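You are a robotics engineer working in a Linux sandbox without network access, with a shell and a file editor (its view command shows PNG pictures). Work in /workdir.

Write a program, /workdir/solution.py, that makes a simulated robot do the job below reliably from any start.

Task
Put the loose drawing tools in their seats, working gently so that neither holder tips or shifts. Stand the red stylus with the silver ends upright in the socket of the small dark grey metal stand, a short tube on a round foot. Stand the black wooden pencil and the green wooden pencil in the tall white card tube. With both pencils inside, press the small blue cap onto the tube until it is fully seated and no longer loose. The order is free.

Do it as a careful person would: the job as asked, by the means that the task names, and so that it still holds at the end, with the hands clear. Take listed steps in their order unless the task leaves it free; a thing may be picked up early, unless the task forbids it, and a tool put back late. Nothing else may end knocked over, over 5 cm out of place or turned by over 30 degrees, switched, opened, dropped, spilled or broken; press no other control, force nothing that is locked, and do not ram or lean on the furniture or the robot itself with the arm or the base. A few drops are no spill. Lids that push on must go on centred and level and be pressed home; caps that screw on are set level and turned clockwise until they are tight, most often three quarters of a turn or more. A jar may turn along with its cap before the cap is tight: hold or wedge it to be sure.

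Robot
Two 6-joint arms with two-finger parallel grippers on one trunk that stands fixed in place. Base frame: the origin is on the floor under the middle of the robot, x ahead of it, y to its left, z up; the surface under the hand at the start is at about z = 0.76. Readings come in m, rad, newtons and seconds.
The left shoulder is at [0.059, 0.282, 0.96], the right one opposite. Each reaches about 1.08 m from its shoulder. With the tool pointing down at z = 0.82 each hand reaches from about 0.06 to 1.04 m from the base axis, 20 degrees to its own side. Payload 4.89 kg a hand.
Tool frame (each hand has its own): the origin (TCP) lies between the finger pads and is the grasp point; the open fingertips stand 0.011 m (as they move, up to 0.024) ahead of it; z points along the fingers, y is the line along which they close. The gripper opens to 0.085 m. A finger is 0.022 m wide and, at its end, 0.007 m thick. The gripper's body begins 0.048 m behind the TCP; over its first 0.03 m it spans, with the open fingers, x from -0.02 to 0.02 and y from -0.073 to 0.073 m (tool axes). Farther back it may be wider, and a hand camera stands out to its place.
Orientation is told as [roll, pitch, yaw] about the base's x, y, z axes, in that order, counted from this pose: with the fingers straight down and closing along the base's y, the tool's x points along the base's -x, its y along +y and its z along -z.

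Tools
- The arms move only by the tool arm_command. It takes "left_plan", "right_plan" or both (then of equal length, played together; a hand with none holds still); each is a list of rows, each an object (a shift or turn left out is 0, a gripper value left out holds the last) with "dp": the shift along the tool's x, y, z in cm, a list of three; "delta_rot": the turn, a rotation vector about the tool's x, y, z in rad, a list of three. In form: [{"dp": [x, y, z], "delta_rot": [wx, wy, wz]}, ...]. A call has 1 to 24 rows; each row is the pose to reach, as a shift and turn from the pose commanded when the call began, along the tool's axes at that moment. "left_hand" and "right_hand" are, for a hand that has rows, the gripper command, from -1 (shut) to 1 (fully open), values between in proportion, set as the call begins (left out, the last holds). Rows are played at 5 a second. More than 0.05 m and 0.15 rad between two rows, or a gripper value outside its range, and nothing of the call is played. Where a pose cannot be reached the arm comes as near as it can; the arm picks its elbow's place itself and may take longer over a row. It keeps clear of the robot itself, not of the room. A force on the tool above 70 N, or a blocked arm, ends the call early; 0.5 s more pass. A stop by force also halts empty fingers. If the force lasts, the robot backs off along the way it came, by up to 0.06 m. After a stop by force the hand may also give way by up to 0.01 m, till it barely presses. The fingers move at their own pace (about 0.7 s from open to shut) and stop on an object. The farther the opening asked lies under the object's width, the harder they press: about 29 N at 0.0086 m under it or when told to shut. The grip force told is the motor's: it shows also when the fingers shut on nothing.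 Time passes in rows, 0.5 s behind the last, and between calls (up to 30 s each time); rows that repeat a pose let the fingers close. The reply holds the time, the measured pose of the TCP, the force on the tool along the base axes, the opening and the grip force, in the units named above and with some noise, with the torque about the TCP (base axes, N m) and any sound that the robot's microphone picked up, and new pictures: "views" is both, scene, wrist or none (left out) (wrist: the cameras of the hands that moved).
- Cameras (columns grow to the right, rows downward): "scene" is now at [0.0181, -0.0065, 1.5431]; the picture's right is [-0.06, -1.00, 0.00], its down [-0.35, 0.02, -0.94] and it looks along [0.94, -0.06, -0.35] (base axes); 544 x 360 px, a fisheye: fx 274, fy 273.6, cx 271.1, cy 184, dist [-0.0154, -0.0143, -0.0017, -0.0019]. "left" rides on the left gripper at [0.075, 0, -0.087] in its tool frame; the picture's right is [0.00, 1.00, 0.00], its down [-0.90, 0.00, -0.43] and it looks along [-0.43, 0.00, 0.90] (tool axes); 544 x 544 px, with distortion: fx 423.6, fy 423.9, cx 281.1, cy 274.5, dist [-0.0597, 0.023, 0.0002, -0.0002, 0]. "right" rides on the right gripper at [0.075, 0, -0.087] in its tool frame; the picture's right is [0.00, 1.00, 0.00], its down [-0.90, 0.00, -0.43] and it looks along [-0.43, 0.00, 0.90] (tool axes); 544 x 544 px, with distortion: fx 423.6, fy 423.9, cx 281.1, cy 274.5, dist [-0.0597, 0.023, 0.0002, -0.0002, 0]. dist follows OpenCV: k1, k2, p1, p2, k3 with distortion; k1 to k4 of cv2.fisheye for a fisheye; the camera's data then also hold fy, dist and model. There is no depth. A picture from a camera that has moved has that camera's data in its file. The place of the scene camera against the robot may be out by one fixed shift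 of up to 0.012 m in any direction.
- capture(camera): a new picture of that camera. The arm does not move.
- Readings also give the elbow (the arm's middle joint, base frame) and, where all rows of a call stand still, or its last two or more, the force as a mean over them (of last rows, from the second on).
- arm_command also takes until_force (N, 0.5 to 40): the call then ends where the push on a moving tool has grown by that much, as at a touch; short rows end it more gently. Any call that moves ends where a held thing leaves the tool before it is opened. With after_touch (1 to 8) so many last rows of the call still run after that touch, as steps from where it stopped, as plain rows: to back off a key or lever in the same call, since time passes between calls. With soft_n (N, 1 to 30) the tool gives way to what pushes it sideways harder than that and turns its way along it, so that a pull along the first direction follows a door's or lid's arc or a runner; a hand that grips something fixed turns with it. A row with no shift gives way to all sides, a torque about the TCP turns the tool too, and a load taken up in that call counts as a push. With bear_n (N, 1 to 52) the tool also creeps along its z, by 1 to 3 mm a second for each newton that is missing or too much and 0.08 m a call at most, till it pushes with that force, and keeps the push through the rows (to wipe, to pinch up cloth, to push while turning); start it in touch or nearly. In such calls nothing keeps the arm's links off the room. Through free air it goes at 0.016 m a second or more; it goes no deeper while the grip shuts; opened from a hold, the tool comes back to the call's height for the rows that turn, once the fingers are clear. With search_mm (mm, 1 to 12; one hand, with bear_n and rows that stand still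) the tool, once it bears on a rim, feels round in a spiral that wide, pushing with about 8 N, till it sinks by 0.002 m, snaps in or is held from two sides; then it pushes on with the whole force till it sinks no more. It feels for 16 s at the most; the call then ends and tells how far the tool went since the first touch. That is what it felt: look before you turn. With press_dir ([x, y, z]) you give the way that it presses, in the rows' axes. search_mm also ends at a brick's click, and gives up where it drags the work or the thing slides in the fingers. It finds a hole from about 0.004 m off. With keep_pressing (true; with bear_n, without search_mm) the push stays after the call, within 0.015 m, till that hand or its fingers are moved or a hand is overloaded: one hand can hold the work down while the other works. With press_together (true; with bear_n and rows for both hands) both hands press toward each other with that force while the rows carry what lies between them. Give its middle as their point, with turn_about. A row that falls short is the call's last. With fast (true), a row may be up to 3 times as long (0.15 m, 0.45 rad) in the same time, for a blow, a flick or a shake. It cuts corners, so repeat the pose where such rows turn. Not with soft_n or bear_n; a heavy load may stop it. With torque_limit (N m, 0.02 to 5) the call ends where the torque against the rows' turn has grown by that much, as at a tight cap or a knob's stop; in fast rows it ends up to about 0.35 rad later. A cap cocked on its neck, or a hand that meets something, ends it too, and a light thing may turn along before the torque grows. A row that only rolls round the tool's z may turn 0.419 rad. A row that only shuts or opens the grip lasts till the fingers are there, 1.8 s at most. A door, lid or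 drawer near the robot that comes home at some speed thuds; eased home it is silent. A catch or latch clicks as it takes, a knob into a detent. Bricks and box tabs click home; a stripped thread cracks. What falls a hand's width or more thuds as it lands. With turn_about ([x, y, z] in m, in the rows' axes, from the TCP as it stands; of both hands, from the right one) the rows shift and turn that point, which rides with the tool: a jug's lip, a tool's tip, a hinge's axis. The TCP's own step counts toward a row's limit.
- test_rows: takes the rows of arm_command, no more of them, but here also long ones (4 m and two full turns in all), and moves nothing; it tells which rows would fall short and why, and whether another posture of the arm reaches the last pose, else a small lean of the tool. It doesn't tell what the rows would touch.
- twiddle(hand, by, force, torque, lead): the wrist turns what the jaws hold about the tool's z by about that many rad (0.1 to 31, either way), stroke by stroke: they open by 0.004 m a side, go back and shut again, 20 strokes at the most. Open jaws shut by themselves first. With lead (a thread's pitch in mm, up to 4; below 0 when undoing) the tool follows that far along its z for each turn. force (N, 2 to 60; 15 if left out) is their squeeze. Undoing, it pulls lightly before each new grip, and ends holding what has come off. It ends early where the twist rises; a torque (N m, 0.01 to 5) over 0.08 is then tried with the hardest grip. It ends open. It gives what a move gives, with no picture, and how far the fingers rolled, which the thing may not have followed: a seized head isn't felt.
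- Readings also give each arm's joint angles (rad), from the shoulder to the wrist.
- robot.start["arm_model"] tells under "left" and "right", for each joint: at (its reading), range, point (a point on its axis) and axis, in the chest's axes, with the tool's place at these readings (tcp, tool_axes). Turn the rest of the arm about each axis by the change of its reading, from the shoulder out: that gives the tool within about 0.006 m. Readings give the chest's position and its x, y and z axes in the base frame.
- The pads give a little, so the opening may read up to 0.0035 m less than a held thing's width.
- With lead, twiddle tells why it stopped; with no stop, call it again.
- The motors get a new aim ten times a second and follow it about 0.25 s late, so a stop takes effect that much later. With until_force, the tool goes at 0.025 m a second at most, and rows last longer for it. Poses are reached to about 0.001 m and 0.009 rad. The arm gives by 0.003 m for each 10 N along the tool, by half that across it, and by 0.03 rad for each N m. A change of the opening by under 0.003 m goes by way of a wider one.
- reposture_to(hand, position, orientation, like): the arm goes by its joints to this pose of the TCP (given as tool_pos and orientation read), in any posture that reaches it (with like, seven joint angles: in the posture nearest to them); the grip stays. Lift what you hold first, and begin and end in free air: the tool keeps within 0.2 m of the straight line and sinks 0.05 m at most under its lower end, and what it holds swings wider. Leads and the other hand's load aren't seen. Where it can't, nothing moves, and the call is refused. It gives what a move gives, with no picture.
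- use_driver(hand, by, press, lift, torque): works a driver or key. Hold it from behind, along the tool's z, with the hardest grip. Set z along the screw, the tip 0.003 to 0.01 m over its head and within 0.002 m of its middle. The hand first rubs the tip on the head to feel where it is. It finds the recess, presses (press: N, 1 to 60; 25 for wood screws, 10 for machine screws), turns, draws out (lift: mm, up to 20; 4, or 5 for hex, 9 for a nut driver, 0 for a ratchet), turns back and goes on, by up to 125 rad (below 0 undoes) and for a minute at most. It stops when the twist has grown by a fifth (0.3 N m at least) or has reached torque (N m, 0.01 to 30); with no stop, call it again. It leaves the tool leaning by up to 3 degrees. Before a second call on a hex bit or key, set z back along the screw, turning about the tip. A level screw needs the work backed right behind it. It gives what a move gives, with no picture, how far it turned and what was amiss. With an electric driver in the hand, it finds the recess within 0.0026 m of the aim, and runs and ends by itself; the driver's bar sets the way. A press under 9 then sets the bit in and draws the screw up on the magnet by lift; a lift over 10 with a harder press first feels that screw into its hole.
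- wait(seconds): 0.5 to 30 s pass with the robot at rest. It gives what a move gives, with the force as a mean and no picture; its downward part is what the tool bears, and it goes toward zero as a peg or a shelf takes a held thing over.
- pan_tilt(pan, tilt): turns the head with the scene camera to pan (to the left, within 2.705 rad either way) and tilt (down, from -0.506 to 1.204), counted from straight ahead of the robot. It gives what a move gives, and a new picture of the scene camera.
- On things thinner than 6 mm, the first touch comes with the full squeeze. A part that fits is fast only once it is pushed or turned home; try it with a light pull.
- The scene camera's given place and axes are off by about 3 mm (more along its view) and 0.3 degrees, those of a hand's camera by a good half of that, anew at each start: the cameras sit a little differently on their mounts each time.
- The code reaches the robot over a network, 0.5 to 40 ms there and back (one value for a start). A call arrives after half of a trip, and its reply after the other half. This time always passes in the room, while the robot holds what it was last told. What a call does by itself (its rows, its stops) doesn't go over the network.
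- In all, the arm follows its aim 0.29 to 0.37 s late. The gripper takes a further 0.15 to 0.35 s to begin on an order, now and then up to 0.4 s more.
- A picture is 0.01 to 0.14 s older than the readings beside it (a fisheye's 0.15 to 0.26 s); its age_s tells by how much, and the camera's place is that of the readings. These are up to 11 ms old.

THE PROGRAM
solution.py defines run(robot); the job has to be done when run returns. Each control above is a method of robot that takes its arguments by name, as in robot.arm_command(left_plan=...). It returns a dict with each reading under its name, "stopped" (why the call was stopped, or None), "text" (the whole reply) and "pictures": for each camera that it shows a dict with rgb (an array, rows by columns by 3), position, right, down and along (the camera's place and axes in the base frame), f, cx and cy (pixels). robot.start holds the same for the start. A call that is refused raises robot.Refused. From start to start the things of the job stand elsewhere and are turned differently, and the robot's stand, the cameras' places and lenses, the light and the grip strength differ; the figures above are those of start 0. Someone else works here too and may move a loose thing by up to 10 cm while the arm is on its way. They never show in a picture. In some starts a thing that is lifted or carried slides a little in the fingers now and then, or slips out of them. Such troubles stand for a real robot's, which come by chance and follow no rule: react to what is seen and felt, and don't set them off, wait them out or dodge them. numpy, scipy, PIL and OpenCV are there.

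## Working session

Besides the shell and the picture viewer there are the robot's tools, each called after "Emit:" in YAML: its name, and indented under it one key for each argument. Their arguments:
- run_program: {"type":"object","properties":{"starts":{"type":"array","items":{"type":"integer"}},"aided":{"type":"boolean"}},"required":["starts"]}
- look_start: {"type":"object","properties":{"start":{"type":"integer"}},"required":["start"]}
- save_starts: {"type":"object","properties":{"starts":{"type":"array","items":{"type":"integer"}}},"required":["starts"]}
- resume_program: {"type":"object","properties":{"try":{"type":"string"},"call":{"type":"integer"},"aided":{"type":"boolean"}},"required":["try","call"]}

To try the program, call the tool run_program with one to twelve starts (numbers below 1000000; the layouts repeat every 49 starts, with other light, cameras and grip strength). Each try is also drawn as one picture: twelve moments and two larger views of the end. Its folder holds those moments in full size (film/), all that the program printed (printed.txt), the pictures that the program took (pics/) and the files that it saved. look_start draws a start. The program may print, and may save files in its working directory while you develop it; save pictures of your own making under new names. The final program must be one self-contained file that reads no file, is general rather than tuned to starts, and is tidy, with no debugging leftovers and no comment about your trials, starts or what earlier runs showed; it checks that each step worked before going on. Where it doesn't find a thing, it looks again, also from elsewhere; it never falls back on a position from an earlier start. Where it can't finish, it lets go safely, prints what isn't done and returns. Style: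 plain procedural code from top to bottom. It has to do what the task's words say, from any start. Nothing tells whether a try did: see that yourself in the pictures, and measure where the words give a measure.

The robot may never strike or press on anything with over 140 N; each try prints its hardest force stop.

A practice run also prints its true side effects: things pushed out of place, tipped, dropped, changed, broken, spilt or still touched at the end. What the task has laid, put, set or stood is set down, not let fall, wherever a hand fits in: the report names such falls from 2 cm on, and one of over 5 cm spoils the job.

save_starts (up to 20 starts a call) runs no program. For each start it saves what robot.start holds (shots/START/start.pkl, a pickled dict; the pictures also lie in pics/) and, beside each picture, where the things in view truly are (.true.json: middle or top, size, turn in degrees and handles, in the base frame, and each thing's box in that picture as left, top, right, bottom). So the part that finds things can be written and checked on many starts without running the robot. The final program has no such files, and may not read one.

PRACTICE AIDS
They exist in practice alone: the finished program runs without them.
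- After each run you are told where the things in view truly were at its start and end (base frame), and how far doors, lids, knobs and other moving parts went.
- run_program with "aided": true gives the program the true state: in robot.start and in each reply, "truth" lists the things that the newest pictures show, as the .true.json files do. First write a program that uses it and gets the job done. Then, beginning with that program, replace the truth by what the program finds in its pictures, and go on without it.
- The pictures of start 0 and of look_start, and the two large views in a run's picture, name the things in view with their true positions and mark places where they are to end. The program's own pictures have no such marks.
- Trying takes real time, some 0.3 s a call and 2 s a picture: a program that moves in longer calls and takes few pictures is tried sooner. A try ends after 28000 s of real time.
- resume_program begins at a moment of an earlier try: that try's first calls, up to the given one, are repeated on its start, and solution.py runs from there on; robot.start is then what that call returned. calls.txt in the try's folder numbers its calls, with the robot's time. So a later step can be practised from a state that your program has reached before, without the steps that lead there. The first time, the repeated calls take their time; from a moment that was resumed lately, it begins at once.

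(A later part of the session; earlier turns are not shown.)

Emit:
run_program:
  starts: [0,1,2,3,4,5]
  aided: true

```text
start 0: the program ran to its end; ended at 413 s after 171 calls; force stops 0; side effects: none; picture: runs/012_start0/film.png
truly, at the start (base frame, m): stylus middle [0.779, 0.188, 0.765], turned 109.0 degrees; stylus stand top [1.018, 0.007, 0.768], turned 140.0 degrees; drawing pencil middle [0.72, 0.373, 0.764], turned 60.0 degrees; pencil tube top [0.716, -0.046, 0.764], turned -65.0 degrees; drawing pencil middle [0.93, 0.269, 0.764], turned 24.0 degrees; card tube middle [0.716, -0.046, 0.86], turned -65.0 degrees; blue cap middle [0.67, -0.2, 0.765], turned -90.0 degrees
truly, at the end (base frame, m): stylus middle [1.019, 0.005, 0.829], turned -88.0 degrees; stylus stand top [1.018, 0.007, 0.768], turned 140.0 degrees; pencil tube top [0.716, -0.046, 0.764], turned -65.0 degrees; card tube middle [0.716, -0.046, 0.86], turned -65.0 degrees
truly, parts that move: trackpad slides from 0 (shut) to 1 (open) mm: -0 at the start, -0 to -0 on the way, -0 at the end; left ctrl key slides from 0 (shut) to 1 (open) mm: -0 at the start, -0 to -0 on the way, -0 at the end; fn key slides from 0 (shut) to 1 (open) mm: -0 at the start, -0 to -0 on the way, -0 at the end; left alt key slides from 0 (shut) to 1 (open) mm: -0 at the start, -0 to -0 on the way, -0 at the end; space bar slides from 0 (shut) to 1 (open) mm: -0 at the start, -0 to -0 on the way, -0 at the end; letter z key slides from 0 (shut) to 1 (open) mm: -0 at the start, -0 to -0 on the way, -0 at the end; left shift key slides from 0 (shut) to 1 (open) mm: -0 at the start, -0 to -0 on the way, -0 at the end; right alt key slides from 0 (shut) to 1 (open) mm: -0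 at the start, -0 to -0 on the way, -0 at the end
0.0459  0.96  ] ax [0. 0. 1.] sc 0.70 mid [ 0.7156 -0.0459  0.86  ] 3.8s
[144 t=334]   find stand pt [1.0175 0.0071 0.81  ] ax [0. 0. 1.] sc 0.90 mid [1.0175 0.0071 0.785 ] 2.8s
[144 t=334]   find cap None mid None 0.1s
[144 t=334]   find stylus pt [0.8018 0.1312 0.7645] ax [ 0.333 -0.943  0.   ] sc 0.84 mid [0.7816 0.1883 0.7645] 3.8s
[144 t=334]   surveyed 17s cpu, edge 0.575 {'left': array([-0.001 , -0.0007,  0.0002, -0.0035, -0.0011,  0.001 , -0.0003,  0.0007,  0.0015]), 'right': array([ 0.0024,  0.0001,  0.    ,  0.0029,  0.0017,  0.0002,  0.0009, -0.0004, -0.0001])}
Trouble with the cap: the cap is nowhere to be seen on the desk.
[146 t=354]   cap fit pt [ 0.7163 -0.0454  0.9628] ax [ 0.003 -0.001  1.   ] sc 0.31 was pt [ 0.7156 -0.0459  0.962 ] ax [0. 0. 1.] sc 1.00 0.0s
        truth card tube [0.716, -0.046, 0.86] yaw -65.0 tilt 0 [0.76, 0.96]
        truth blue cap [0.716, -0.046, 0.957] yaw -77.0 tilt 0 [0.952, 0.962]
[146 t=354] CHECK cap_is_home cap True None
[146 t=354] PICK stylus left [0.7767 0.2021 0.7856] z [ 0.24 -0.67 -0.71] cost 1.89
[148 t=360]   find stylus pt [0.801  0.1329 0.7645] ax [ 0.327 -0.945  0.   ] sc 0.91 mid [0.7812 0.1901 0.7645] 0.5s
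        truth stylus [0.779, 0.188, 0.765] yaw 109.0 tilt 3 [0.76, 0.77]
        truth stylus [1.187, 0.214, 0.765] yaw 22.0 tilt 3 [0.76, 0.77]
[154 t=372]   picked w=0.0091 pt [0.038  0.     0.0692] ax [0.706 0.    0.708] sc 1.00
[156 t=380]   over [1.002  0.0226 0.9038] z [ 0.5  -0.5  -0.71] w 0.0091
[159 t=385]   held rod pt [1.0177 0.0076 0.8285] ax [ 0.004 -0.006 -1.   ] sc 0.61 mid [1.0174 0.0079 0.889 ] | load [ 0.0388 -0.0004  0.0694] [ 0.705 -0.002  0.71 ] was [0.038  0.     0.0692] [0.706 0.    0.708] 0.2s
        truth stylus [1.019, 0.01, 0.887] yaw 137.0 tilt 90 [0.826, 0.949]
[159 t=385]   find stand pt [1.0182 0.0071 0.81  ] ax [0. 0. 1.] sc 0.81 mid [1.0182 0.0071 0.785 ] 0.0s
        truth stylus stand [1.018, 0.007, 0.785] yaw 140.0 tilt 0 [0.76, 0.81]
[162 t=387]    stop: stopped in row 15 (left hand): the force on the tool changed by as much as was asked; the commanded pose now lies on the row's line, as far along as the tool got | heard: None left [1.0029, 0.0212, 0.8445] F [-0.6, -0.9, 1.3] w 0.0091
[162 t=391]   let go at [1.0026 0.0219 0.846 ] F [-0.6, -0.9, 1.3] w 0.0091
[167 t=398] CHECK stylus_stands stylus True pt [1.0182 0.0071 0.772 ] ax [ 0.031  0.037 -0.999] sc 0.60
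[167 t=398]   park left
[169 t=406]   park right
All four things are seated.
[171 t=413] end

start 1: the program ran to its end; ended at 524 s after 244 calls; force stops 0; side effects: none; picture: runs/012_start1/film.png
truly, at the start (base frame, m): stylus middle [0.733, -0.081, 0.765], turned -105.0 degrees; stylus stand top [0.965, 0.13, 0.768], turned 4.0 degrees; drawing pencil middle [0.875, 0.205, 0.764], turned -64.0 degrees; pencil tube top [0.544, -0.41, 0.764], turned -89.0 degrees; drawing pencil middle [0.643, 0.226, 0.764], turned 79.0 degrees; card tube middle [0.544, -0.41, 0.86], turned -89.0 degrees; blue cap middle [0.62, -0.25, 0.765], turned -90.0 degrees
truly, at the end (base frame, m): stylus middle [0.966, 0.134, 0.829], turned 103.0 degrees; stylus stand top [0.965, 0.13, 0.768], turned 4.0 degrees; pencil tube top [0.544, -0.41, 0.764], turned -89.0 degrees; drawing pencil middle [0.652, 0.225, 0.764], turned 82.0 degrees; card tube middle [0.544, -0.41, 0.86], turned -89.0 degrees
truly, parts that move: trackpad slides from 0 (shut) to 1 (open) mm: -0 at the start, -0 to -0 on the way, -0 at the end; left ctrl key slides from 0 (shut) to 1 (open) mm: -0 at the start, -0 to -0 on the way, -0 at the end; fn key slides from 0 (shut) to 1 (open) mm: -0 at the start, -0 to -0 on the way, -0 at the end; left shift key slides from 0 (shut) to 1 (open) mm: -0 at the start, -0 to -0 on the way, -0 at the end; left alt key slides from 0 (shut) to 1 (open) mm: -0 at the start, -0 to -0 on the way, -0 at the end; caps lock key slides from 0 (shut) to 1 (open) mm: -0 at the start, -0 to -0 on the way, -0 at the end; letter c key slides from 0 (shut) to 1 (open) mm: -0 at the start, -0 to -0 on the way, -0 at the end; space bar slides from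 0 (shut) to 1 (open) mm: -0 at the start, -0 to -0 on the way, -0 at the end
lt 90 [0.764, 0.936]
        truth drawing pencil [0.647, 0.226, 0.764] yaw 80.0 tilt 144 [0.758, 0.769]
Trouble with the green pencil: the fingers stand 0.2 mm apart: they don't hold the green pencil.
[210 t=445] PICK stylus left [ 0.7253 -0.0929  0.7856] z [ 0.28  0.65 -0.71] cost 3.80
[210 t=445]   park right
[213 t=453]   find stylus pt [ 0.7465 -0.0236  0.7645] ax [0.258 0.966 0.   ] sc 0.84 mid [ 0.7309 -0.0821  0.7645] 0.4s
        truth stylus [0.733, -0.081, 0.765] yaw -105.0 tilt 3 [0.76, 0.77]
[219 t=465]   picked w=0.0099 pt [ 0.0366 -0.      0.0673] ax [ 0.706 -0.     0.709] sc 1.00
[220 t=470]   over [0.9536 0.1502 0.9015] z [ 0.35 -0.61 -0.71] w 0.0099
[224 t=478]   held rod pt [0.9584 0.127  0.8275] ax [-0.104 -0.042 -0.994] sc 0.22 mid [0.9647 0.1295 0.8876] | load [ 0.0361 -0.0085  0.0683] [ 0.709 -0.115  0.695] was [ 0.0366 -0.      0.0673] [ 0.706 -0.     0.709] 0.2s
        truth stylus [0.966, 0.129, 0.887] yaw 29.0 tilt 90 [0.825, 0.948]
        truth stylus [1.137, 0.164, 0.765] yaw 22.0 tilt 3 [0.76, 0.77]
[228 t=487]   held rod pt [0.9592 0.1258 0.827 ] ax [-0.1   -0.049 -0.994] sc 0.20 mid [0.9652 0.1288 0.8872] | load [ 0.0354 -0.0085  0.0696] [ 0.704 -0.114  0.701] was [ 0.0366 -0.      0.0673] [ 0.706 -0.     0.709] 0.2s
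        truth stylus [0.966, 0.129, 0.887] yaw 28.0 tilt 90 [0.825, 0.948]
        truth stylus [1.137, 0.164, 0.765] yaw 22.0 tilt 3 [0.76, 0.77]
[232 t=497]   held rod pt [0.9589 0.1278 0.8263] ax [-0.088 -0.031 -0.996] sc 0.51 mid [0.9642 0.1297 0.8865] | load [ 0.0373 -0.0077  0.0688] [ 0.712 -0.095  0.696] was [ 0.0366 -0.      0.0673] [ 0.706 -0.     0.709] 0.2s
        truth stylus [0.966, 0.129, 0.887] yaw 28.0 tilt 90 [0.825, 0.948]
        truth stylus [1.137, 0.164, 0.765] yaw 22.0 tilt 3 [0.76, 0.77]
[232 t=497]   find stand pt [0.9647 0.1307 0.81  ] ax [0. 0. 1.] sc 0.88 mid [0.9647 0.1307 0.785 ] 0.0s
        truth stylus stand [0.965, 0.13, 0.785] yaw 4.0 tilt 0 [0.76, 0.81]
[235 t=500]    stop: stopped in row 16 (left hand): the force on the tool changed by as much as was asked; the commanded pose now lies on the row's line, as far along as the tool got | heard: None left [0.9514, 0.1494, 0.8458] F [0.5, -0.8, 0.8] w 0.0091
[235 t=503]   let go at [0.9532 0.1506 0.8431] F [0.5, -0.8, 0.8] w 0.0091
[240 t=510] CHECK stylus_stands stylus True pt [0.9655 0.1302 0.772 ] ax [ 0.052 -0.03  -0.998] sc 0.60
[240 t=510]   park left
[242 t=517]   park right
Not seated: green pencil, cap.
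[244 t=524] end

start 2: the program ran to its end; ended at 566 s after 248 calls; force stops 0; side effects: none; picture: runs/012_start2/film.png
truly, at the start (base frame, m): stylus middle [0.689, -0.01, 0.765], turned 121.0 degrees; stylus stand top [0.955, 0.178, 0.768], turned -13.0 degrees; drawing pencil middle [0.607, 0.202, 0.764], turned -106.0 degrees; pencil tube top [0.923, -0.105, 0.764], turned -67.0 degrees; drawing pencil middle [0.775, 0.237, 0.764], turned -65.0 degrees; card tube middle [0.923, -0.105, 0.86], turned -67.0 degrees; blue cap middle [0.67, -0.25, 0.765], turned -90.0 degrees
truly, at the end (base frame, m): stylus middle [0.954, 0.177, 0.829], turned -123.0 degrees; stylus stand top [0.955, 0.179, 0.768], turned -13.0 degrees; pencil tube top [0.923, -0.105, 0.764], turned -67.0 degrees; card tube middle [0.923, -0.105, 0.86], turned -67.0 degrees
truly, parts that move: trackpad slides from 0 (shut) to 1 (open) mm: -0 at the start, -0 to -0 on the way, -0 at the end; right alt key slides from 0 (shut) to 1 (open) mm: -0 at the start, -0 to -0 on the way, -0 at the end; menu key slides from 0 (shut) to 1 (open) mm: -0 at the start, -0 to -0 on the way, -0 at the end; space bar slides from 0 (shut) to 1 (open) mm: -0 at the start, -0 to -0 on the way, -0 at the end; right ctrl key slides from 0 (shut) to 1 (open) mm: -0 at the start, -0 to -0 on the way, -0 at the end; left arrow key slides from 0 (shut) to 1 (open) mm: -0 at the start, -0 to -0 on the way, -0 at the end; down arrow key slides from 0 (shut) to 1 (open) mm: -0 at the start, -0 to -0 on the way, -0 at the end; left alt key slides from 0 (shut) to 1 (open) mm: -0 at the start, -0 to -0 on the way, -0 at the end
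888] yaw -109.0 tilt 90 [0.827, 0.949]
        truth stylus [1.187, 0.164, 0.765] yaw 22.0 tilt 3 [0.76, 0.77]
[225 t=524]   find stand pt [0.9558 0.1797 0.81  ] ax [0. 0. 1.] sc 0.81 mid [0.9558 0.1797 0.785 ] 0.0s
        truth stylus stand [0.955, 0.178, 0.785] yaw -13.0 tilt 0 [0.76, 0.81]
[227 t=525]    stop: stopped in row 9 (left hand): the force on the tool changed by as much as was asked; the commanded pose now lies on the row's line, as far along as the tool got | heard: None left [0.9406, 0.1941, 0.8713] F [-0.5, 0.7, -0.8] w 0.0092
The stylus met something on its way in.
[231 t=531]   held rod pt [0.9551 0.1796 0.8274] ax [-0.015 -0.015 -1.   ] sc 0.61 mid [0.956  0.1805 0.8879] | load [0.0403 0.0004 0.0689] [ 0.721 -0.031  0.693] was [0.0402 0.0009 0.0685] [ 0.724 -0.009  0.69 ] 0.3s
        truth stylus [0.957, 0.181, 0.888] yaw -101.0 tilt 90 [0.827, 0.949]
        truth stylus [1.187, 0.164, 0.765] yaw 22.0 tilt 3 [0.76, 0.77]
[231 t=531]   find stand pt [0.9562 0.1802 0.81  ] ax [0. 0. 1.] sc 0.83 mid [0.9562 0.1802 0.785 ] 0.0s
        truth stylus stand [0.955, 0.178, 0.785] yaw -13.0 tilt 0 [0.76, 0.81]
[234 t=533]    stop: stopped in row 9 (left hand): the force on the tool changed by as much as was asked; the commanded pose now lies on the row's line, as far along as the tool got | heard: None left [0.9406, 0.1936, 0.8718] F [0.7, 0.1, 1.4] w 0.0092
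The stylus met something on its way in.
[238 t=539]   held rod pt [0.9555 0.181  0.8277] ax [-0.001  0.02  -1.   ] sc 0.63 mid [0.9555 0.1798 0.8882] | load [0.0409 0.0005 0.0681] [ 0.73  -0.017  0.683] was [0.0403 0.0004 0.0689] [ 0.721 -0.031  0.693] 0.2s
        truth stylus [0.957, 0.181, 0.888] yaw -105.0 tilt 89 [0.827, 0.949]
        truth stylus [1.187, 0.164, 0.765] yaw 22.0 tilt 3 [0.76, 0.77]
[238 t=539]   find stand pt [0.9559 0.1803 0.81  ] ax [0. 0. 1.] sc 0.80 mid [0.9559 0.1803 0.785 ] 0.0s
        truth stylus stand [0.955, 0.179, 0.785] yaw -13.0 tilt 0 [0.76, 0.81]
[240 t=540]    stop: stopped in row 15 (left hand): the force on the tool changed by as much as was asked; the commanded pose now lies on the row's line, as far along as the tool got | heard: None left [0.9405, 0.1946, 0.845] F [0.2, -0.8, 1.4] w 0.0092
[240 t=544]   let go at [0.9391 0.1947 0.845 ] F [0.2, -0.8, 1.4] w 0.0092
[245 t=552] CHECK stylus_stands stylus True pt [0.9572 0.1818 0.768 ] ax [ 0.085  0.1   -0.991] sc 0.59
[245 t=552]   park left
[246 t=557]   park right
Not seated: cap.
[248 t=566] end

start 3: the program ran to its end; ended at 842 s after 386 calls; force stops 0; side effects: none; picture: runs/012_start3/film.png
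truly, at the start (base frame, m): stylus middle [0.556, -0.035, 0.765], turned 129.0 degrees; stylus stand top [0.786, 0.003, 0.768], turned 47.0 degrees; drawing pencil middle [0.614, 0.266, 0.764], turned -137.0 degrees; pencil tube top [0.605, -0.298, 0.764], turned 16.0 degrees; drawing pencil middle [0.774, 0.341, 0.764], turned -116.0 degrees; card tube middle [0.605, -0.298, 0.86], turned 16.0 degrees; blue cap middle [0.57, -0.2, 0.765], turned -90.0 degrees; stylus stand middle [0.786, 0.003, 0.785], turned 47.0 degrees
truly, at the end (base frame, m): stylus middle [0.784, 0.0, 0.829], turned -85.0 degrees; stylus stand top [0.786, 0.003, 0.768], turned 47.0 degrees; pencil tube top [0.605, -0.298, 0.764], turned 16.0 degrees; card tube middle [0.605, -0.298, 0.86], turned 16.0 degrees
truly, parts that move: trackpad slides from 0 (shut) to 1 (open) mm: -0 at the start, -0 to -0 on the way, -0 at the end; space bar slides from 0 (shut) to 1 (open) mm: -0 at the start, -0 to -0 on the way, -0 at the end; letter v key slides from 0 (shut) to 1 (open) mm: -0 at the start, -0 to -0 on the way, -0 at the end; letter c key slides from 0 (shut) to 1 (open) mm: -0 at the start, -0 to -0 on the way, -0 at the end; laptop lid turns from 0 (shut) to 105 (open) degrees: 95.7 at the start, 95.7 to 95.7 on the way, 95.7 at the end; right alt key slides from 0 (shut) to 1 (open) mm: -0 at the start, -0 to -0 on the way, -0 at the end; menu key slides from 0 (shut) to 1 (open) mm: -0 at the start, -0 to -0 on the way, -0 at the end; left alt key slides from 0 (shut) to 1 (open) mm: -0 at the start, -0 to -0 on the way, -0 at the end
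31 was pt [ 0.6048 -0.2996  0.962 ] ax [0. 0. 1.] sc 1.00 0.0s
        truth card tube [0.605, -0.298, 0.86] yaw 16.0 tilt 0 [0.76, 0.96]
        truth blue cap [0.603, -0.298, 0.965] yaw -149.0 tilt 6 [0.957, 0.972]
[354 t=774] CHECK cap_is_home cap False None
[354 t=774] PICK stylus right [ 0.5483 -0.0232  0.7856] z [ 0.45 -0.55 -0.71] cost 2.14
[357 t=783]   find stylus pt [ 0.5957 -0.0817  0.7645] ax [ 0.63  -0.776  0.   ] sc 0.83 mid [ 0.5575 -0.0347  0.7645] 0.5s
        truth stylus [0.556, -0.035, 0.765] yaw 129.0 tilt 3 [0.76, 0.77]
[363 t=796]   picked w=0.0093 pt [0.038  0.     0.0683] ax [ 0.707 -0.     0.707] sc 1.00
[364 t=802]   over [ 0.7864 -0.0204  0.9031] z [ 0.    0.71 -0.71] w 0.0093
[367 t=807]   held rod pt [ 0.7898 -0.0002  0.8284] ax [ 0.008 -0.014 -1.   ] sc 0.58 mid [0.7893 0.0007 0.8889] | load [ 0.0377 -0.0017  0.0666] [ 0.714 -0.005  0.7  ] was [0.038  0.     0.0683] [ 0.707 -0.     0.707] 0.2s
        truth stylus [0.788, 0.001, 0.887] yaw 149.0 tilt 90 [0.826, 0.948]
[367 t=807]   find stand pt [0.7863 0.0014 0.81  ] ax [0. 0. 1.] sc 0.72 mid [0.7863 0.0014 0.785 ] 0.0s
        truth stylus stand [0.786, 0.003, 0.785] yaw 47.0 tilt 0 [0.76, 0.81]
[370 t=810]    stop: stopped in row 9 (right hand): the force on the tool changed by as much as was asked; the commanded pose now lies on the row's line, as far along as the tool got | heard: None right [0.7868, -0.0197, 0.8689] F [-0.9, -0.1, -0.1] w 0.0093
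The stylus met something on its way in.
[374 t=815]   held rod pt [0.7874 0.001  0.829 ] ax [ 0.001 -0.028 -1.   ] sc 0.58 mid [0.7874 0.0027 0.8895] | load [ 0.0383 -0.0022  0.0657] [ 0.735 -0.007  0.678] was [ 0.0377 -0.0017  0.0666] [ 0.714 -0.005  0.7  ] 0.2s
        truth stylus [0.785, 0.002, 0.888] yaw -57.0 tilt 90 [0.827, 0.949]
[374 t=815]   find stand pt [0.7864 0.0017 0.81  ] ax [0. 0. 1.] sc 0.72 mid [0.7864 0.0017 0.785 ] 0.0s
        truth stylus stand [0.786, 0.003, 0.785] yaw 47.0 tilt 0 [0.76, 0.81]
[377 t=818]    stop: stopped in row 14 (right hand): the force on the tool changed by as much as was asked; the commanded pose now lies on the row's line, as far along as the tool got | heard: None right [0.787, -0.0202, 0.8418] F [-0.2, 0.0, 1.2] w 0.0093
[377 t=821]   let go at [ 0.785  -0.0209  0.8428] F [-0.2, 0.0, 1.2] w 0.0093
[382 t=829] CHECK stylus_stands stylus True pt [0.7852 0.0002 0.771 ] ax [-0.008 -0.009 -1.   ] sc 0.51
[382 t=829]   park left
[384 t=835]   park right
Not seated: cap.
[386 t=842] end

start 4: the program ran to its end; ended at 904 s after 424 calls; force stops 0; side effects: none; picture: runs/012_start4/film.png
truly, at the start (base frame, m): stylus middle [0.938, -0.016, 0.765], turned 39.0 degrees; stylus stand top [0.863, 0.227, 0.768], turned -37.0 degrees; drawing pencil middle [0.645, 0.397, 0.764], turned -92.0 degrees; pencil tube top [0.651, -0.416, 0.764], turned -175.0 degrees; drawing pencil middle [0.761, 0.447, 0.764], turned -39.0 degrees; card tube middle [0.651, -0.416, 0.86], turned -175.0 degrees; blue cap middle [0.62, -0.25, 0.765], turned -90.0 degrees
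truly, at the end (base frame, m): stylus middle [0.863, 0.226, 0.829], turned -45.0 degrees; stylus stand top [0.863, 0.227, 0.768], turned -37.0 degrees; pencil tube top [0.652, -0.416, 0.764], turned -175.0 degrees; card tube middle [0.651, -0.416, 0.86], turned -175.0 degrees; blue cap middle [0.651, -0.416, 0.965], turned -106.0 degrees
truly, parts that move: trackpad slides from 0 (shut) to 1 (open) mm: -0 at the start, -0 to -0 on the way, -0 at the end; laptop lid turns from 0 (shut) to 105 (open) degrees: 95.7 at the start, 95.7 to 95.7 on the way, 95.7 at the end; left alt key slides from 0 (shut) to 1 (open) mm: -0 at the start, -0 to -0 on the way, -0 at the end; space bar slides from 0 (shut) to 1 (open) mm: -0 at the start, -0 to -0 on the way, -0 at the end; letter x key slides from 0 (shut) to 1 (open) mm: -0 at the start, -0 to -0 on the way, -0 at the end; letter c key slides from 0 (shut) to 1 (open) mm: -0 at the start, -0 to -0 on the way, -0 at the end; letter z key slides from 0 (shut) to 1 (open) mm: -0 at the start, -0 to -0 on the way, -0 at the end; letter v key slides from 0 (shut) to 1 (open) mm: -0 at the start, -0 to -0 on the way, -0 at the end
[ 0.6511 -0.4157  0.962 ] ax [0. 0. 1.] sc 1.00 0.0s
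        truth card tube [0.651, -0.416, 0.86] yaw -175.0 tilt 0 [0.76, 0.96]
        truth blue cap [0.651, -0.416, 0.965] yaw -106.0 tilt 9 [0.956, 0.973]
[375 t=804] CHECK cap_is_home cap False None
[375 t=804] PICK stylus right [ 0.9479 -0.0097  0.7872] z [ 0.26  0.22 -0.94] cost 1.25
[378 t=812]   find stylus pt [ 0.8926 -0.0548  0.7645] ax [-0.773 -0.634  0.   ] sc 0.87 mid [ 0.9394 -0.0164  0.7645] 0.6s
        truth stylus [0.938, -0.016, 0.765] yaw 39.0 tilt 3 [0.76, 0.77]
[387 t=827]   picked w=0.0093 pt [ 0.0722  0.     -0.0016] ax [ 0.941  0.    -0.337] sc 1.00
[387 t=827] LAY stylus right [ 0.6904 -0.0054  0.7872]
[390 t=838]   let go at [ 0.6848 -0.0032  0.7873] F [0.3, 0.1, 2.7] w 0.0093
[393 t=844] SEEK stylus [0.6848 0.0002 0.7643]
[395 t=846]   find stylus pt [0.6371 0.0441 0.7645] ax [-0.705  0.709  0.   ] sc 0.90 mid [0.6798 0.0012 0.7645] 1.1s
        truth stylus [0.681, 0.003, 0.765] yaw -45.0 tilt 3 [0.76, 0.77]
[395 t=846] PICK stylus right [ 0.6902 -0.0092  0.7856] z [-0.5   0.5  -0.71] cost 1.80
[397 t=850]   find stylus pt [0.6378 0.0438 0.7645] ax [-0.704  0.71   0.   ] sc 0.90 mid [0.6804 0.0009 0.7645] 0.6s
        truth stylus [0.681, 0.003, 0.765] yaw -45.0 tilt 3 [0.76, 0.77]
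[407 t=865]   picked w=0.0092 pt [ 0.038  -0.      0.0679] ax [0.7   0.    0.715] sc 1.00
[409 t=872]   over [0.8526 0.2095 0.9031] z [ 0.35  0.61 -0.71] w 0.0092
[412 t=877]   held rod pt [0.8552 0.2309 0.8248] ax [-0.011 -0.01  -1.   ] sc 0.30 mid [0.8559 0.2315 0.8853] | load [ 0.0393 -0.0009  0.0695] [ 0.705 -0.004  0.709] was [ 0.038  -0.      0.0679] [0.7   0.    0.715] 0.2s
        truth stylus [0.854, 0.231, 0.884] yaw -4.0 tilt 90 [0.823, 0.945]
        truth stylus [1.137, 0.164, 0.765] yaw 22.0 tilt 3 [0.76, 0.77]
[412 t=877]   find stand pt [0.8641 0.2265 0.81  ] ax [0. 0. 1.] sc 0.85 mid [0.8641 0.2265 0.785 ] 0.0s
        truth stylus stand [0.863, 0.227, 0.785] yaw -37.0 tilt 0 [0.76, 0.81]
[416 t=881]    stop: stopped in row 14 (right hand): the force on the tool changed by as much as was asked; the commanded pose now lies on the row's line, as far along as the tool got | heard: None right [0.8549, 0.2085, 0.8475] F [0.6, 0.2, 1.1] w 0.0092
[416 t=884]   let go at [0.8543 0.2097 0.8468] F [0.6, 0.2, 1.1] w 0.0092
[421 t=891] CHECK stylus_stands stylus True pt [0.865 0.227 0.771] ax [ 0.  0. -1.] sc 0.49
[421 t=891]   park left
[422 t=896]   park right
Not seated: cap.
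[424 t=904] end

start 5: the program ran to its end; ended at 531 s after 207 calls; force stops 0; side effects: tube pencil was dropped, not set down; picture: runs/012_start5/film.png
truly, at the start (base frame, m): stylus middle [0.821, 0.287, 0.765], turned -52.0 degrees; stylus stand top [0.935, -0.063, 0.768], turned -110.0 degrees; drawing pencil middle [0.892, 0.094, 0.764], turned -19.0 degrees; pencil tube top [0.986, -0.273, 0.764], turned -39.0 degrees; drawing pencil middle [0.819, 0.5, 0.764], turned 120.0 degrees; card tube middle [0.986, -0.273, 0.86], turned -39.0 degrees; blue cap middle [0.67, -0.25, 0.765], turned -90.0 degrees
truly, at the end (base frame, m): stylus middle [0.94, -0.06, 0.828], turned 41.0 degrees; stylus stand top [0.935, -0.063, 0.768], turned -110.0 degrees; pencil tube top [0.986, -0.273, 0.764], turned -39.0 degrees; drawing pencil middle [1.005, -0.236, 0.764], turned -150.0 degrees; card tube middle [0.986, -0.273, 0.86], turned -39.0 degrees
truly, parts that move: trackpad slides from 0 (shut) to 1 (open) mm: -0 at the start, -0 to -0 on the way, -0 at the end; left ctrl key slides from 0 (shut) to 1 (open) mm: -0 at the start, -0 to -0 on the way, -0 at the end; fn key slides from 0 (shut) to 1 (open) mm: -0 at the start, -0 to -0 on the way, -0 at the end; left alt key slides from 0 (shut) to 1 (open) mm: -0 at the start, -0 to -0 on the way, -0 at the end; left shift key slides from 0 (shut) to 1 (open) mm: -0 at the start, -0 to -0 on the way, -0 at the end; letter z key slides from 0 (shut) to 1 (open) mm: -0 at the start, -0 to -0 on the way, -0 at the end; space bar slides from 0 (shut) to 1 (open) mm: -0 at the start, -0 to -0 on the way, -0 at the end; right shift key slides from 0 (shut) to 1 (open) mm: -0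 at the start, -0 to -0 on the way, -0 at the end
.2s
        truth drawing pencil [0.991, -0.271, 0.85] yaw -155.0 tilt 88 [0.764, 0.936]
        truth drawing pencil [1.005, -0.236, 0.764] yaw -150.0 tilt 18 [0.759, 0.769]
Trouble with the green pencil: no hand can take the green pencil from where it lies.
[153 t=404] PICK stylus left [0.8248 0.2801 0.7849] z [ 0.  0. -1.] cost 0.00
[155 t=420]   find stylus pt [0.7829 0.3334 0.7645] ax [-0.613  0.79   0.   ] sc 0.86 mid [0.82   0.2856 0.7645] 0.6s
        truth stylus [0.821, 0.287, 0.765] yaw -52.0 tilt 3 [0.76, 0.77]
[165 t=435]   picked w=0.0089 pt [-0.0645  0.      0.0219] ax [-1.     0.    -0.002] sc 1.00
[165 t=435] LAY stylus left [0.688  0.0055 0.7849]
[165 t=435]   park right
[171 t=457]   let go at [0.6866 0.0034 0.7867] F [0.5, 0.5, -0.2] w 0.0089
[174 t=463] SEEK stylus [0.688  0.0015 0.7628]
[176 t=465]   find stylus pt [ 0.6862 -0.0638  0.7645] ax [-0.007 -1.     0.   ] sc 0.87 mid [ 0.6866 -0.0033  0.7645] 1.1s
        truth stylus [0.684, -0.004, 0.765] yaw 90.0 tilt 3 [0.76, 0.77]
[176 t=465] PICK stylus left [0.6867 0.0114 0.7856] z [-0.   -0.71 -0.71] cost 1.80
[179 t=474]   find stylus pt [ 0.6864 -0.0638  0.7645] ax [-0.006 -1.     0.   ] sc 0.83 mid [ 0.6868 -0.0033  0.7645] 0.5s
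        truth stylus [0.684, -0.004, 0.765] yaw 90.0 tilt 3 [0.76, 0.77]
[189 t=489]   picked w=0.0094 pt [ 0.0375 -0.      0.0709] ax [ 0.7   -0.     0.715] sc 1.00
[191 t=496]   over [ 0.9252 -0.0427  0.9049] z [ 0.35 -0.61 -0.71] w 0.0094
[195 t=503]   held rod pt [ 0.9332 -0.0633  0.8294] ax [ 0.01   0.024 -1.   ] sc 0.56 mid [ 0.9325 -0.0647  0.8899] | load [ 0.0379 -0.0007  0.07  ] [0.71  0.024 0.703] was [ 0.0375 -0.      0.0709] [ 0.7   -0.     0.715] 0.3s
        truth stylus [0.934, -0.062, 0.888] yaw 4.0 tilt 90 [0.827, 0.949]
[195 t=503]   find stand pt [ 0.9356 -0.0642  0.81  ] ax [0. 0. 1.] sc 0.76 mid [ 0.9356 -0.0642  0.785 ] 0.0s
        truth stylus stand [0.935, -0.063, 0.785] yaw -110.0 tilt 0 [0.76, 0.81]
[198 t=506]    stop: stopped in row 15 (left hand): the force on the tool changed by as much as was asked; the commanded pose now lies on the row's line, as far along as the tool got | heard: None left [0.9254, -0.0452, 0.8438] F [-0.2, 0.3, -0.8] w 0.0094
[198 t=509]   let go at [ 0.9261 -0.0436  0.8462] F [-0.2, 0.3, -0.8] w 0.0094
[203 t=517] CHECK stylus_stands stylus True pt [ 0.9347 -0.0637  0.772 ] ax [-0.031  0.018 -0.999] sc 0.60
[203 t=517]   park left
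[205 t=524]   park right
Not seated: green pencil, cap.
[207 t=531] end
```

```bash
cd /workdir && cat > dev/L.sh <<'EOF'
#!/bin/bash
# L.sh run [from-pattern] [lines]
f=/workdir/runs/$1/log.txt; [ -f $f ] || f=/workdir/runs/$1/printed.txt
sed -e 's/stopped in row \([0-9]*\) ([a-z]* hand): the force on the tool changed by as much as was asked; the commanded pose now lies on the row.s line, as far along as the tool got/touch row \1/' -e 's/ \+/ /g' -e 's/ax \[0. 0. 1.\] //' $f | grep -v " park \|truth stylus \[1\.1" | awk -v p="${2:-.}" -v n=${3:-60} '$0~p{f=1} f&&c++<n'
EOF
chmod +x dev/L.sh; for s in 0 2 3 4; do echo == $s; dev/L.sh 012_start$s "PICK cap" 26; done
```

```text
== 0
[80 t=209] PICK cap right [ 0.6702 -0.1993 0.7893] z [ 0. 0. -1.] cost 0.07
[83 t=217] find cap pt [ 0.6705 -0.1991 0.77 ] sc 0.95 mid [ 0.6705 -0.1991 0.765 ] 0.0s
 truth blue cap [0.67, -0.2, 0.765] yaw -90.0 tilt 0 [0.76, 0.77]
[88 t=228] picked w=0.0342 pt [-0.0001 0. 0.0193] ax [ 0.004 0. -1. ] sc 1.00
[89 t=232] over [ 0.7401 -0.0389 1.0393] z [-0. -0. -1.] w 0.0342
[90 t=232] cap fit pt [ 0.7405 -0.0371 1.018 ] ax [-0.073 -0.014 0.997] sc 0.32 was pt [ 0.7398 -0.0391 1.0196] ax [0. 0.002 1. ] sc 1.00 0.0s
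 truth card tube [0.716, -0.046, 0.86] yaw -65.0 tilt 0 [0.76, 0.96]
 truth blue cap [0.739, -0.039, 1.015] yaw -75.0 tilt 0 [1.009, 1.02]
[90 t=232] find tube pt [ 0.7161 -0.045 0.96 ] sc 0.67 mid [ 0.7161 -0.045 0.86 ] 0.0s
 truth card tube [0.716, -0.046, 0.86] yaw -65.0 tilt 0 [0.76, 0.96]
[90 t=232] rim [ 0.7163 -0.0449 0.9593] load pt [-0.0013 0. 0.0209] ax [ 0.079 0. -0.997] sc 1.00
[94 t=244] let go at [ 0.7165 -0.0451 0.9892] F [0.3, -0.3, 6.6] w 0.0342
[101 t=254] stop: touch row 22 | heard: snap right [0.7072, -0.0463, 0.9868] F [0.6, -0.5, 2.3] w 0.0225
[105 t=266] cap fit pt [ 0.7126 -0.0447 0.9665] ax [ 0.06 -0.002 0.998] sc 0.30 was pt [ 0.7161 -0.045 0.962 ] sc 1.00 0.0s
 truth card tube [0.716, -0.046, 0.86] yaw -65.0 tilt 0 [0.76, 0.96]
 truth blue cap [0.716, -0.046, 0.957] yaw -77.0 tilt 0 [0.952, 0.962]
[105 t=266] CHECK cap_is_home cap False None
[105 t=266] SEEK cap [ 0.7163 -0.0449 0.9593]
[107 t=269] find cap None mid None 0.0s
 truth blue cap [0.716, -0.046, 0.957] yaw -77.0 tilt 0 [0.952, 0.962]
[109 t=271] find cap None mid None 0.0s
 truth blue cap [0.716, -0.046, 0.957] yaw -77.0 tilt 0 [0.952, 0.962]
[111 t=275] SURVEY
[144 t=334] find tube pt [ 0.7156 -0.0459 0.96 ] sc 0.70 mid [ 0.7156 -0.0459 0.86 ] 3.8s
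[144 t=334] find stand pt [1.0175 0.0071 0.81 ] sc 0.90 mid [1.0175 0.0071 0.785 ] 2.8s
[144 t=334] find cap None mid None 0.1s
== 2
[78 t=207] PICK cap right [ 0.6695 -0.2496 0.7907] z [ 0.34 0. -0.94] cost 1.86
[81 t=215] find cap pt [ 0.6711 -0.2491 0.77 ] sc 0.95 mid [ 0.6711 -0.2491 0.765 ] 0.0s
 truth blue cap [0.67, -0.25, 0.765] yaw -90.0 tilt 0 [0.76, 0.77]
[86 t=225] picked w=0.0342 pt [0.0062 0. 0.0193] ax [-0.34 0. -0.94] sc 1.00
[87 t=230] over [ 0.947 -0.0973 1.0403] z [ 0.33 0.09 -0.94] w 0.0342
[88 t=230] cap fit pt [ 0.9523 -0.0953 1.0149] ax [-0.153 -0.052 0.987] sc 0.10 was pt [ 0.9476 -0.0969 1.02 ] ax [0. 0.002 1. ] sc 1.00 0.0s
 truth card tube [0.923, -0.105, 0.86] yaw -67.0 tilt 0 [0.76, 0.96]
 truth blue cap [0.946, -0.098, 1.015] yaw -75.0 tilt 0 [1.01, 1.02]
[88 t=230] find tube pt [ 0.9236 -0.104 0.96 ] sc 0.63 mid [ 0.9236 -0.104 0.86 ] 0.1s
 truth card tube [0.923, -0.105, 0.86] yaw -67.0 tilt 0 [0.76, 0.96]
Trouble with the cap: the cap doesn't show between the fingers as it should.
[88 t=230] LAY cap right [0.7852 0.05 0.7903]
[91 t=240] let go at [0.7855 0.0503 0.7903] F [-0.4, 0.8, 0.3] w 0.0342
[94 t=247] SEEK cap [0.786 0.05 0.765]
[96 t=249] find cap pt [0.786 0.0508 0.77 ] sc 0.90 mid [0.786 0.0508 0.765 ] 0.0s
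 truth blue cap [0.785, 0.049, 0.765] yaw -90.0 tilt 0 [0.76, 0.77]
[96 t=249] PICK cap right [0.7855 0.0508 0.7907] z [ 0.34 0. -0.94] cost 1.85
[98 t=253] find cap pt [0.7859 0.0503 0.77 ] sc 0.95 mid [0.7859 0.0503 0.765 ] 0.0s
 truth blue cap [0.785, 0.049, 0.765] yaw -90.0 tilt 0 [0.76, 0.77]
[103 t=263] picked w=0.0342 pt [ 0.0067 -0. 0.02 ] ax [-0.34 0. -0.94] sc 1.00
[104 t=267] over [ 0.9472 -0.0977 1.0411] z [ 0.33 0.09 -0.94] w 0.0342
[105 t=267] cap fit pt [ 0.9513 -0.0959 1.0165] ax [-0.099 -0.038 0.994] sc 0.10 was pt [ 0.9478 -0.0976 1.0198] ax [-0.001 -0.004 1. ] sc 1.00 0.0s
 truth card tube [0.923, -0.105, 0.86] yaw -67.0 tilt 0 [0.76, 0.96]
 truth blue cap [0.947, -0.098, 1.015] yaw -75.0 tilt 0 [1.01, 1.02]
[105 t=267] find tube pt [ 0.9234 -0.104 0.96 ] sc 0.57 mid [ 0.9234 -0.104 0.86 ] 0.0s
 truth card tube [0.923, -0.105, 0.86] yaw -67.0 tilt 0 [0.76, 0.96]
== 3
[97 t=254] PICK cap right [ 0.5699 -0.2022 0.7893] z [ 0. 0. -1.] cost 0.01
[99 t=260] find cap pt [ 0.5704 -0.2007 0.77 ] sc 0.92 mid [ 0.5704 -0.2007 0.765 ] 0.0s
 truth blue cap [0.57, -0.2, 0.765] yaw -90.0 tilt 0 [0.76, 0.77]
[104 t=270] picked w=0.0341 pt [ 0.0003 -0. 0.019 ] ax [-0.003 0. -1. ] sc 1.00
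[105 t=275] over [ 0.631 -0.2992 1.039 ] z [ 0. 0. -1.] w 0.0341
[106 t=275] cap fit pt [ 0.6331 -0.2998 1.0188] ax [-0.082 0.03 0.996] sc 0.30 was pt [ 0.631 -0.299 1.0203] ax [-0.004 -0.003 1. ] sc 1.00 0.0s
 truth card tube [0.605, -0.298, 0.86] yaw 16.0 tilt 0 [0.76, 0.96]
 truth blue cap [0.631, -0.298, 1.015] yaw -150.0 tilt 0 [1.01, 1.021]
[106 t=275] find tube pt [ 0.6053 -0.2997 0.96 ] sc 0.75 mid [ 0.6053 -0.2997 0.86 ] 0.0s
 truth card tube [0.605, -0.298, 0.86] yaw 16.0 tilt 0 [0.76, 0.96]
[106 t=275] rim [ 0.6052 -0.2997 0.9602] load pt [-0.0018 -0. 0.0205] ax [ 0.075 0. -0.997] sc 1.00
[111 t=288] let go at [ 0.6041 -0.2991 0.9885] F [0.2, 0.5, 4.6] w 0.0341
[118 t=298] stop: touch row 11 | heard: None right [0.5995, -0.2987, 0.9937] F [0.0, -1.2, 2.6] w 0.0222
[120 t=302] stop: touch row 15 | heard: None right [0.5992, -0.2986, 0.9936] F [0.6, -0.7, 3.1] w 0.0222
[124 t=310] cap fit pt [ 0.6009 -0.2995 0.9713] ax [-0.084 0.005 0.996] sc 0.24 was pt [ 0.6053 -0.2997 0.962 ] sc 1.00 0.0s
 truth card tube [0.605, -0.298, 0.86] yaw 16.0 tilt 0 [0.76, 0.96]
 truth blue cap [0.603, -0.298, 0.965] yaw -149.0 tilt 6 [0.957, 0.972]
[124 t=310] CHECK cap_is_home cap False None
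[124 t=310] SEEK cap [ 0.6052 -0.2997 0.9602]
[126 t=313] find cap None mid None 0.0s
 truth blue cap [0.603, -0.298, 0.965] yaw -149.0 tilt 6 [0.957, 0.972]
[128 t=315] find cap None mid None 0.1s
 truth blue cap [0.603, -0.298, 0.965] yaw -149.0 tilt 6 [0.957, 0.972]
[130 t=319] SURVEY
[162 t=376] find tube pt [ 0.6048 -0.2995 0.96 ] sc 0.84 mid [ 0.6048 -0.2995 0.86 ] 3.7s
[162 t=376] find stand pt [0.7863 0.0012 0.81 ] sc 0.79 mid [0.7863 0.0012 0.785 ] 2.4s
== 4
[94 t=252] PICK cap right [ 0.6192 -0.2502 0.7893] z [ 0. 0. -1.] cost 0.01
[96 t=258] find cap pt [ 0.62 -0.2497 0.77 ] sc 0.96 mid [ 0.62 -0.2497 0.765 ] 0.0s
 truth blue cap [0.62, -0.25, 0.765] yaw -90.0 tilt 0 [0.76, 0.77]
[104 t=271] picked w=0.0346 pt [0.0006 0. 0.0197] ax [ 0.007 0. -1. ] sc 1.00
[105 t=275] over [ 0.6758 -0.4229 1.0397] z [-0.01 0. -1. ] w 0.0346
[106 t=275] cap fit pt [ 0.6737 -0.4226 1.0168] ax [-0.206 -0.028 0.978] sc 0.32 was pt [ 0.6737 -0.4214 1.0194] ax [ 0.009 -0. 1. ] sc 1.00 0.0s
 truth card tube [0.651, -0.416, 0.86] yaw -175.0 tilt 0 [0.76, 0.96]
 truth blue cap [0.673, -0.422, 1.015] yaw -105.0 tilt 1 [1.009, 1.02]
[106 t=275] find tube pt [ 0.6508 -0.4154 0.96 ] sc 0.88 mid [ 0.6508 -0.4154 0.86 ] 0.0s
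 truth card tube [0.651, -0.416, 0.86] yaw -175.0 tilt 0 [0.76, 0.96]
[106 t=275] rim [ 0.6509 -0.4156 0.9593] load pt [ 0.0003 -0. 0.0222] ax [ 0.208 -0. -0.978] sc 1.00
[119 t=293] stop: touch row 4 | heard: None right [0.6561, -0.4186, 0.989] F [0.9, 0.2, 1.4] w 0.0346
The cap met the tube's rim.
[122 t=299] cap fit pt [ 0.6741 -0.4217 1.0175] ax [-0.087 -0.024 0.996] sc 0.32 was pt [ 0.6724 -0.4206 1.0182] ax [-0.189 0.048 0.981] sc 1.00 0.0s
 truth card tube [0.651, -0.416, 0.86] yaw -175.0 tilt 0 [0.76, 0.96]
 truth blue cap [0.672, -0.421, 1.016] yaw -105.0 tilt 0 [1.011, 1.021]
[122 t=299] find tube pt [ 0.651 -0.4156 0.96 ] sc 0.89 mid [ 0.651 -0.4156 0.86 ] 0.0s
 truth card tube [0.651, -0.416, 0.86] yaw -175.0 tilt 0 [0.76, 0.96]
[122 t=299] rim [ 0.6513 -0.4156 0.9591] load pt [-0.0016 -0. 0.023 ] ax [ 0.092 -0. -0.996] sc 1.00
[132 t=316] let go at [ 0.6523 -0.4175 0.9896] F [-0.2, -0.9, 4.7] w 0.0346
[141 t=328] stop: touch row 11 | heard: None right [0.6449, -0.4132, 0.9948] F [-1.1, 0.4, 3.4] w 0.0223
[143 t=331] stop: touch row 16 | heard: None right [0.6449, -0.4146, 0.9945] F [-0.8, 0.0, 3.3] w 0.0223
[147 t=341] cap fit pt [ 0.6481 -0.4141 0.9695] ax [-0.07 0.108 0.992] sc 0.32 was pt [ 0.651 -0.4156 0.962 ] sc 1.00 0.0s
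 truth card tube [0.651, -0.416, 0.86] yaw -175.0 tilt 0 [0.76, 0.96]
 truth blue cap [0.651, -0.416, 0.965] yaw -106.0 tilt 9 [0.956, 0.973]
[147 t=341] CHECK cap_is_home cap False None
```

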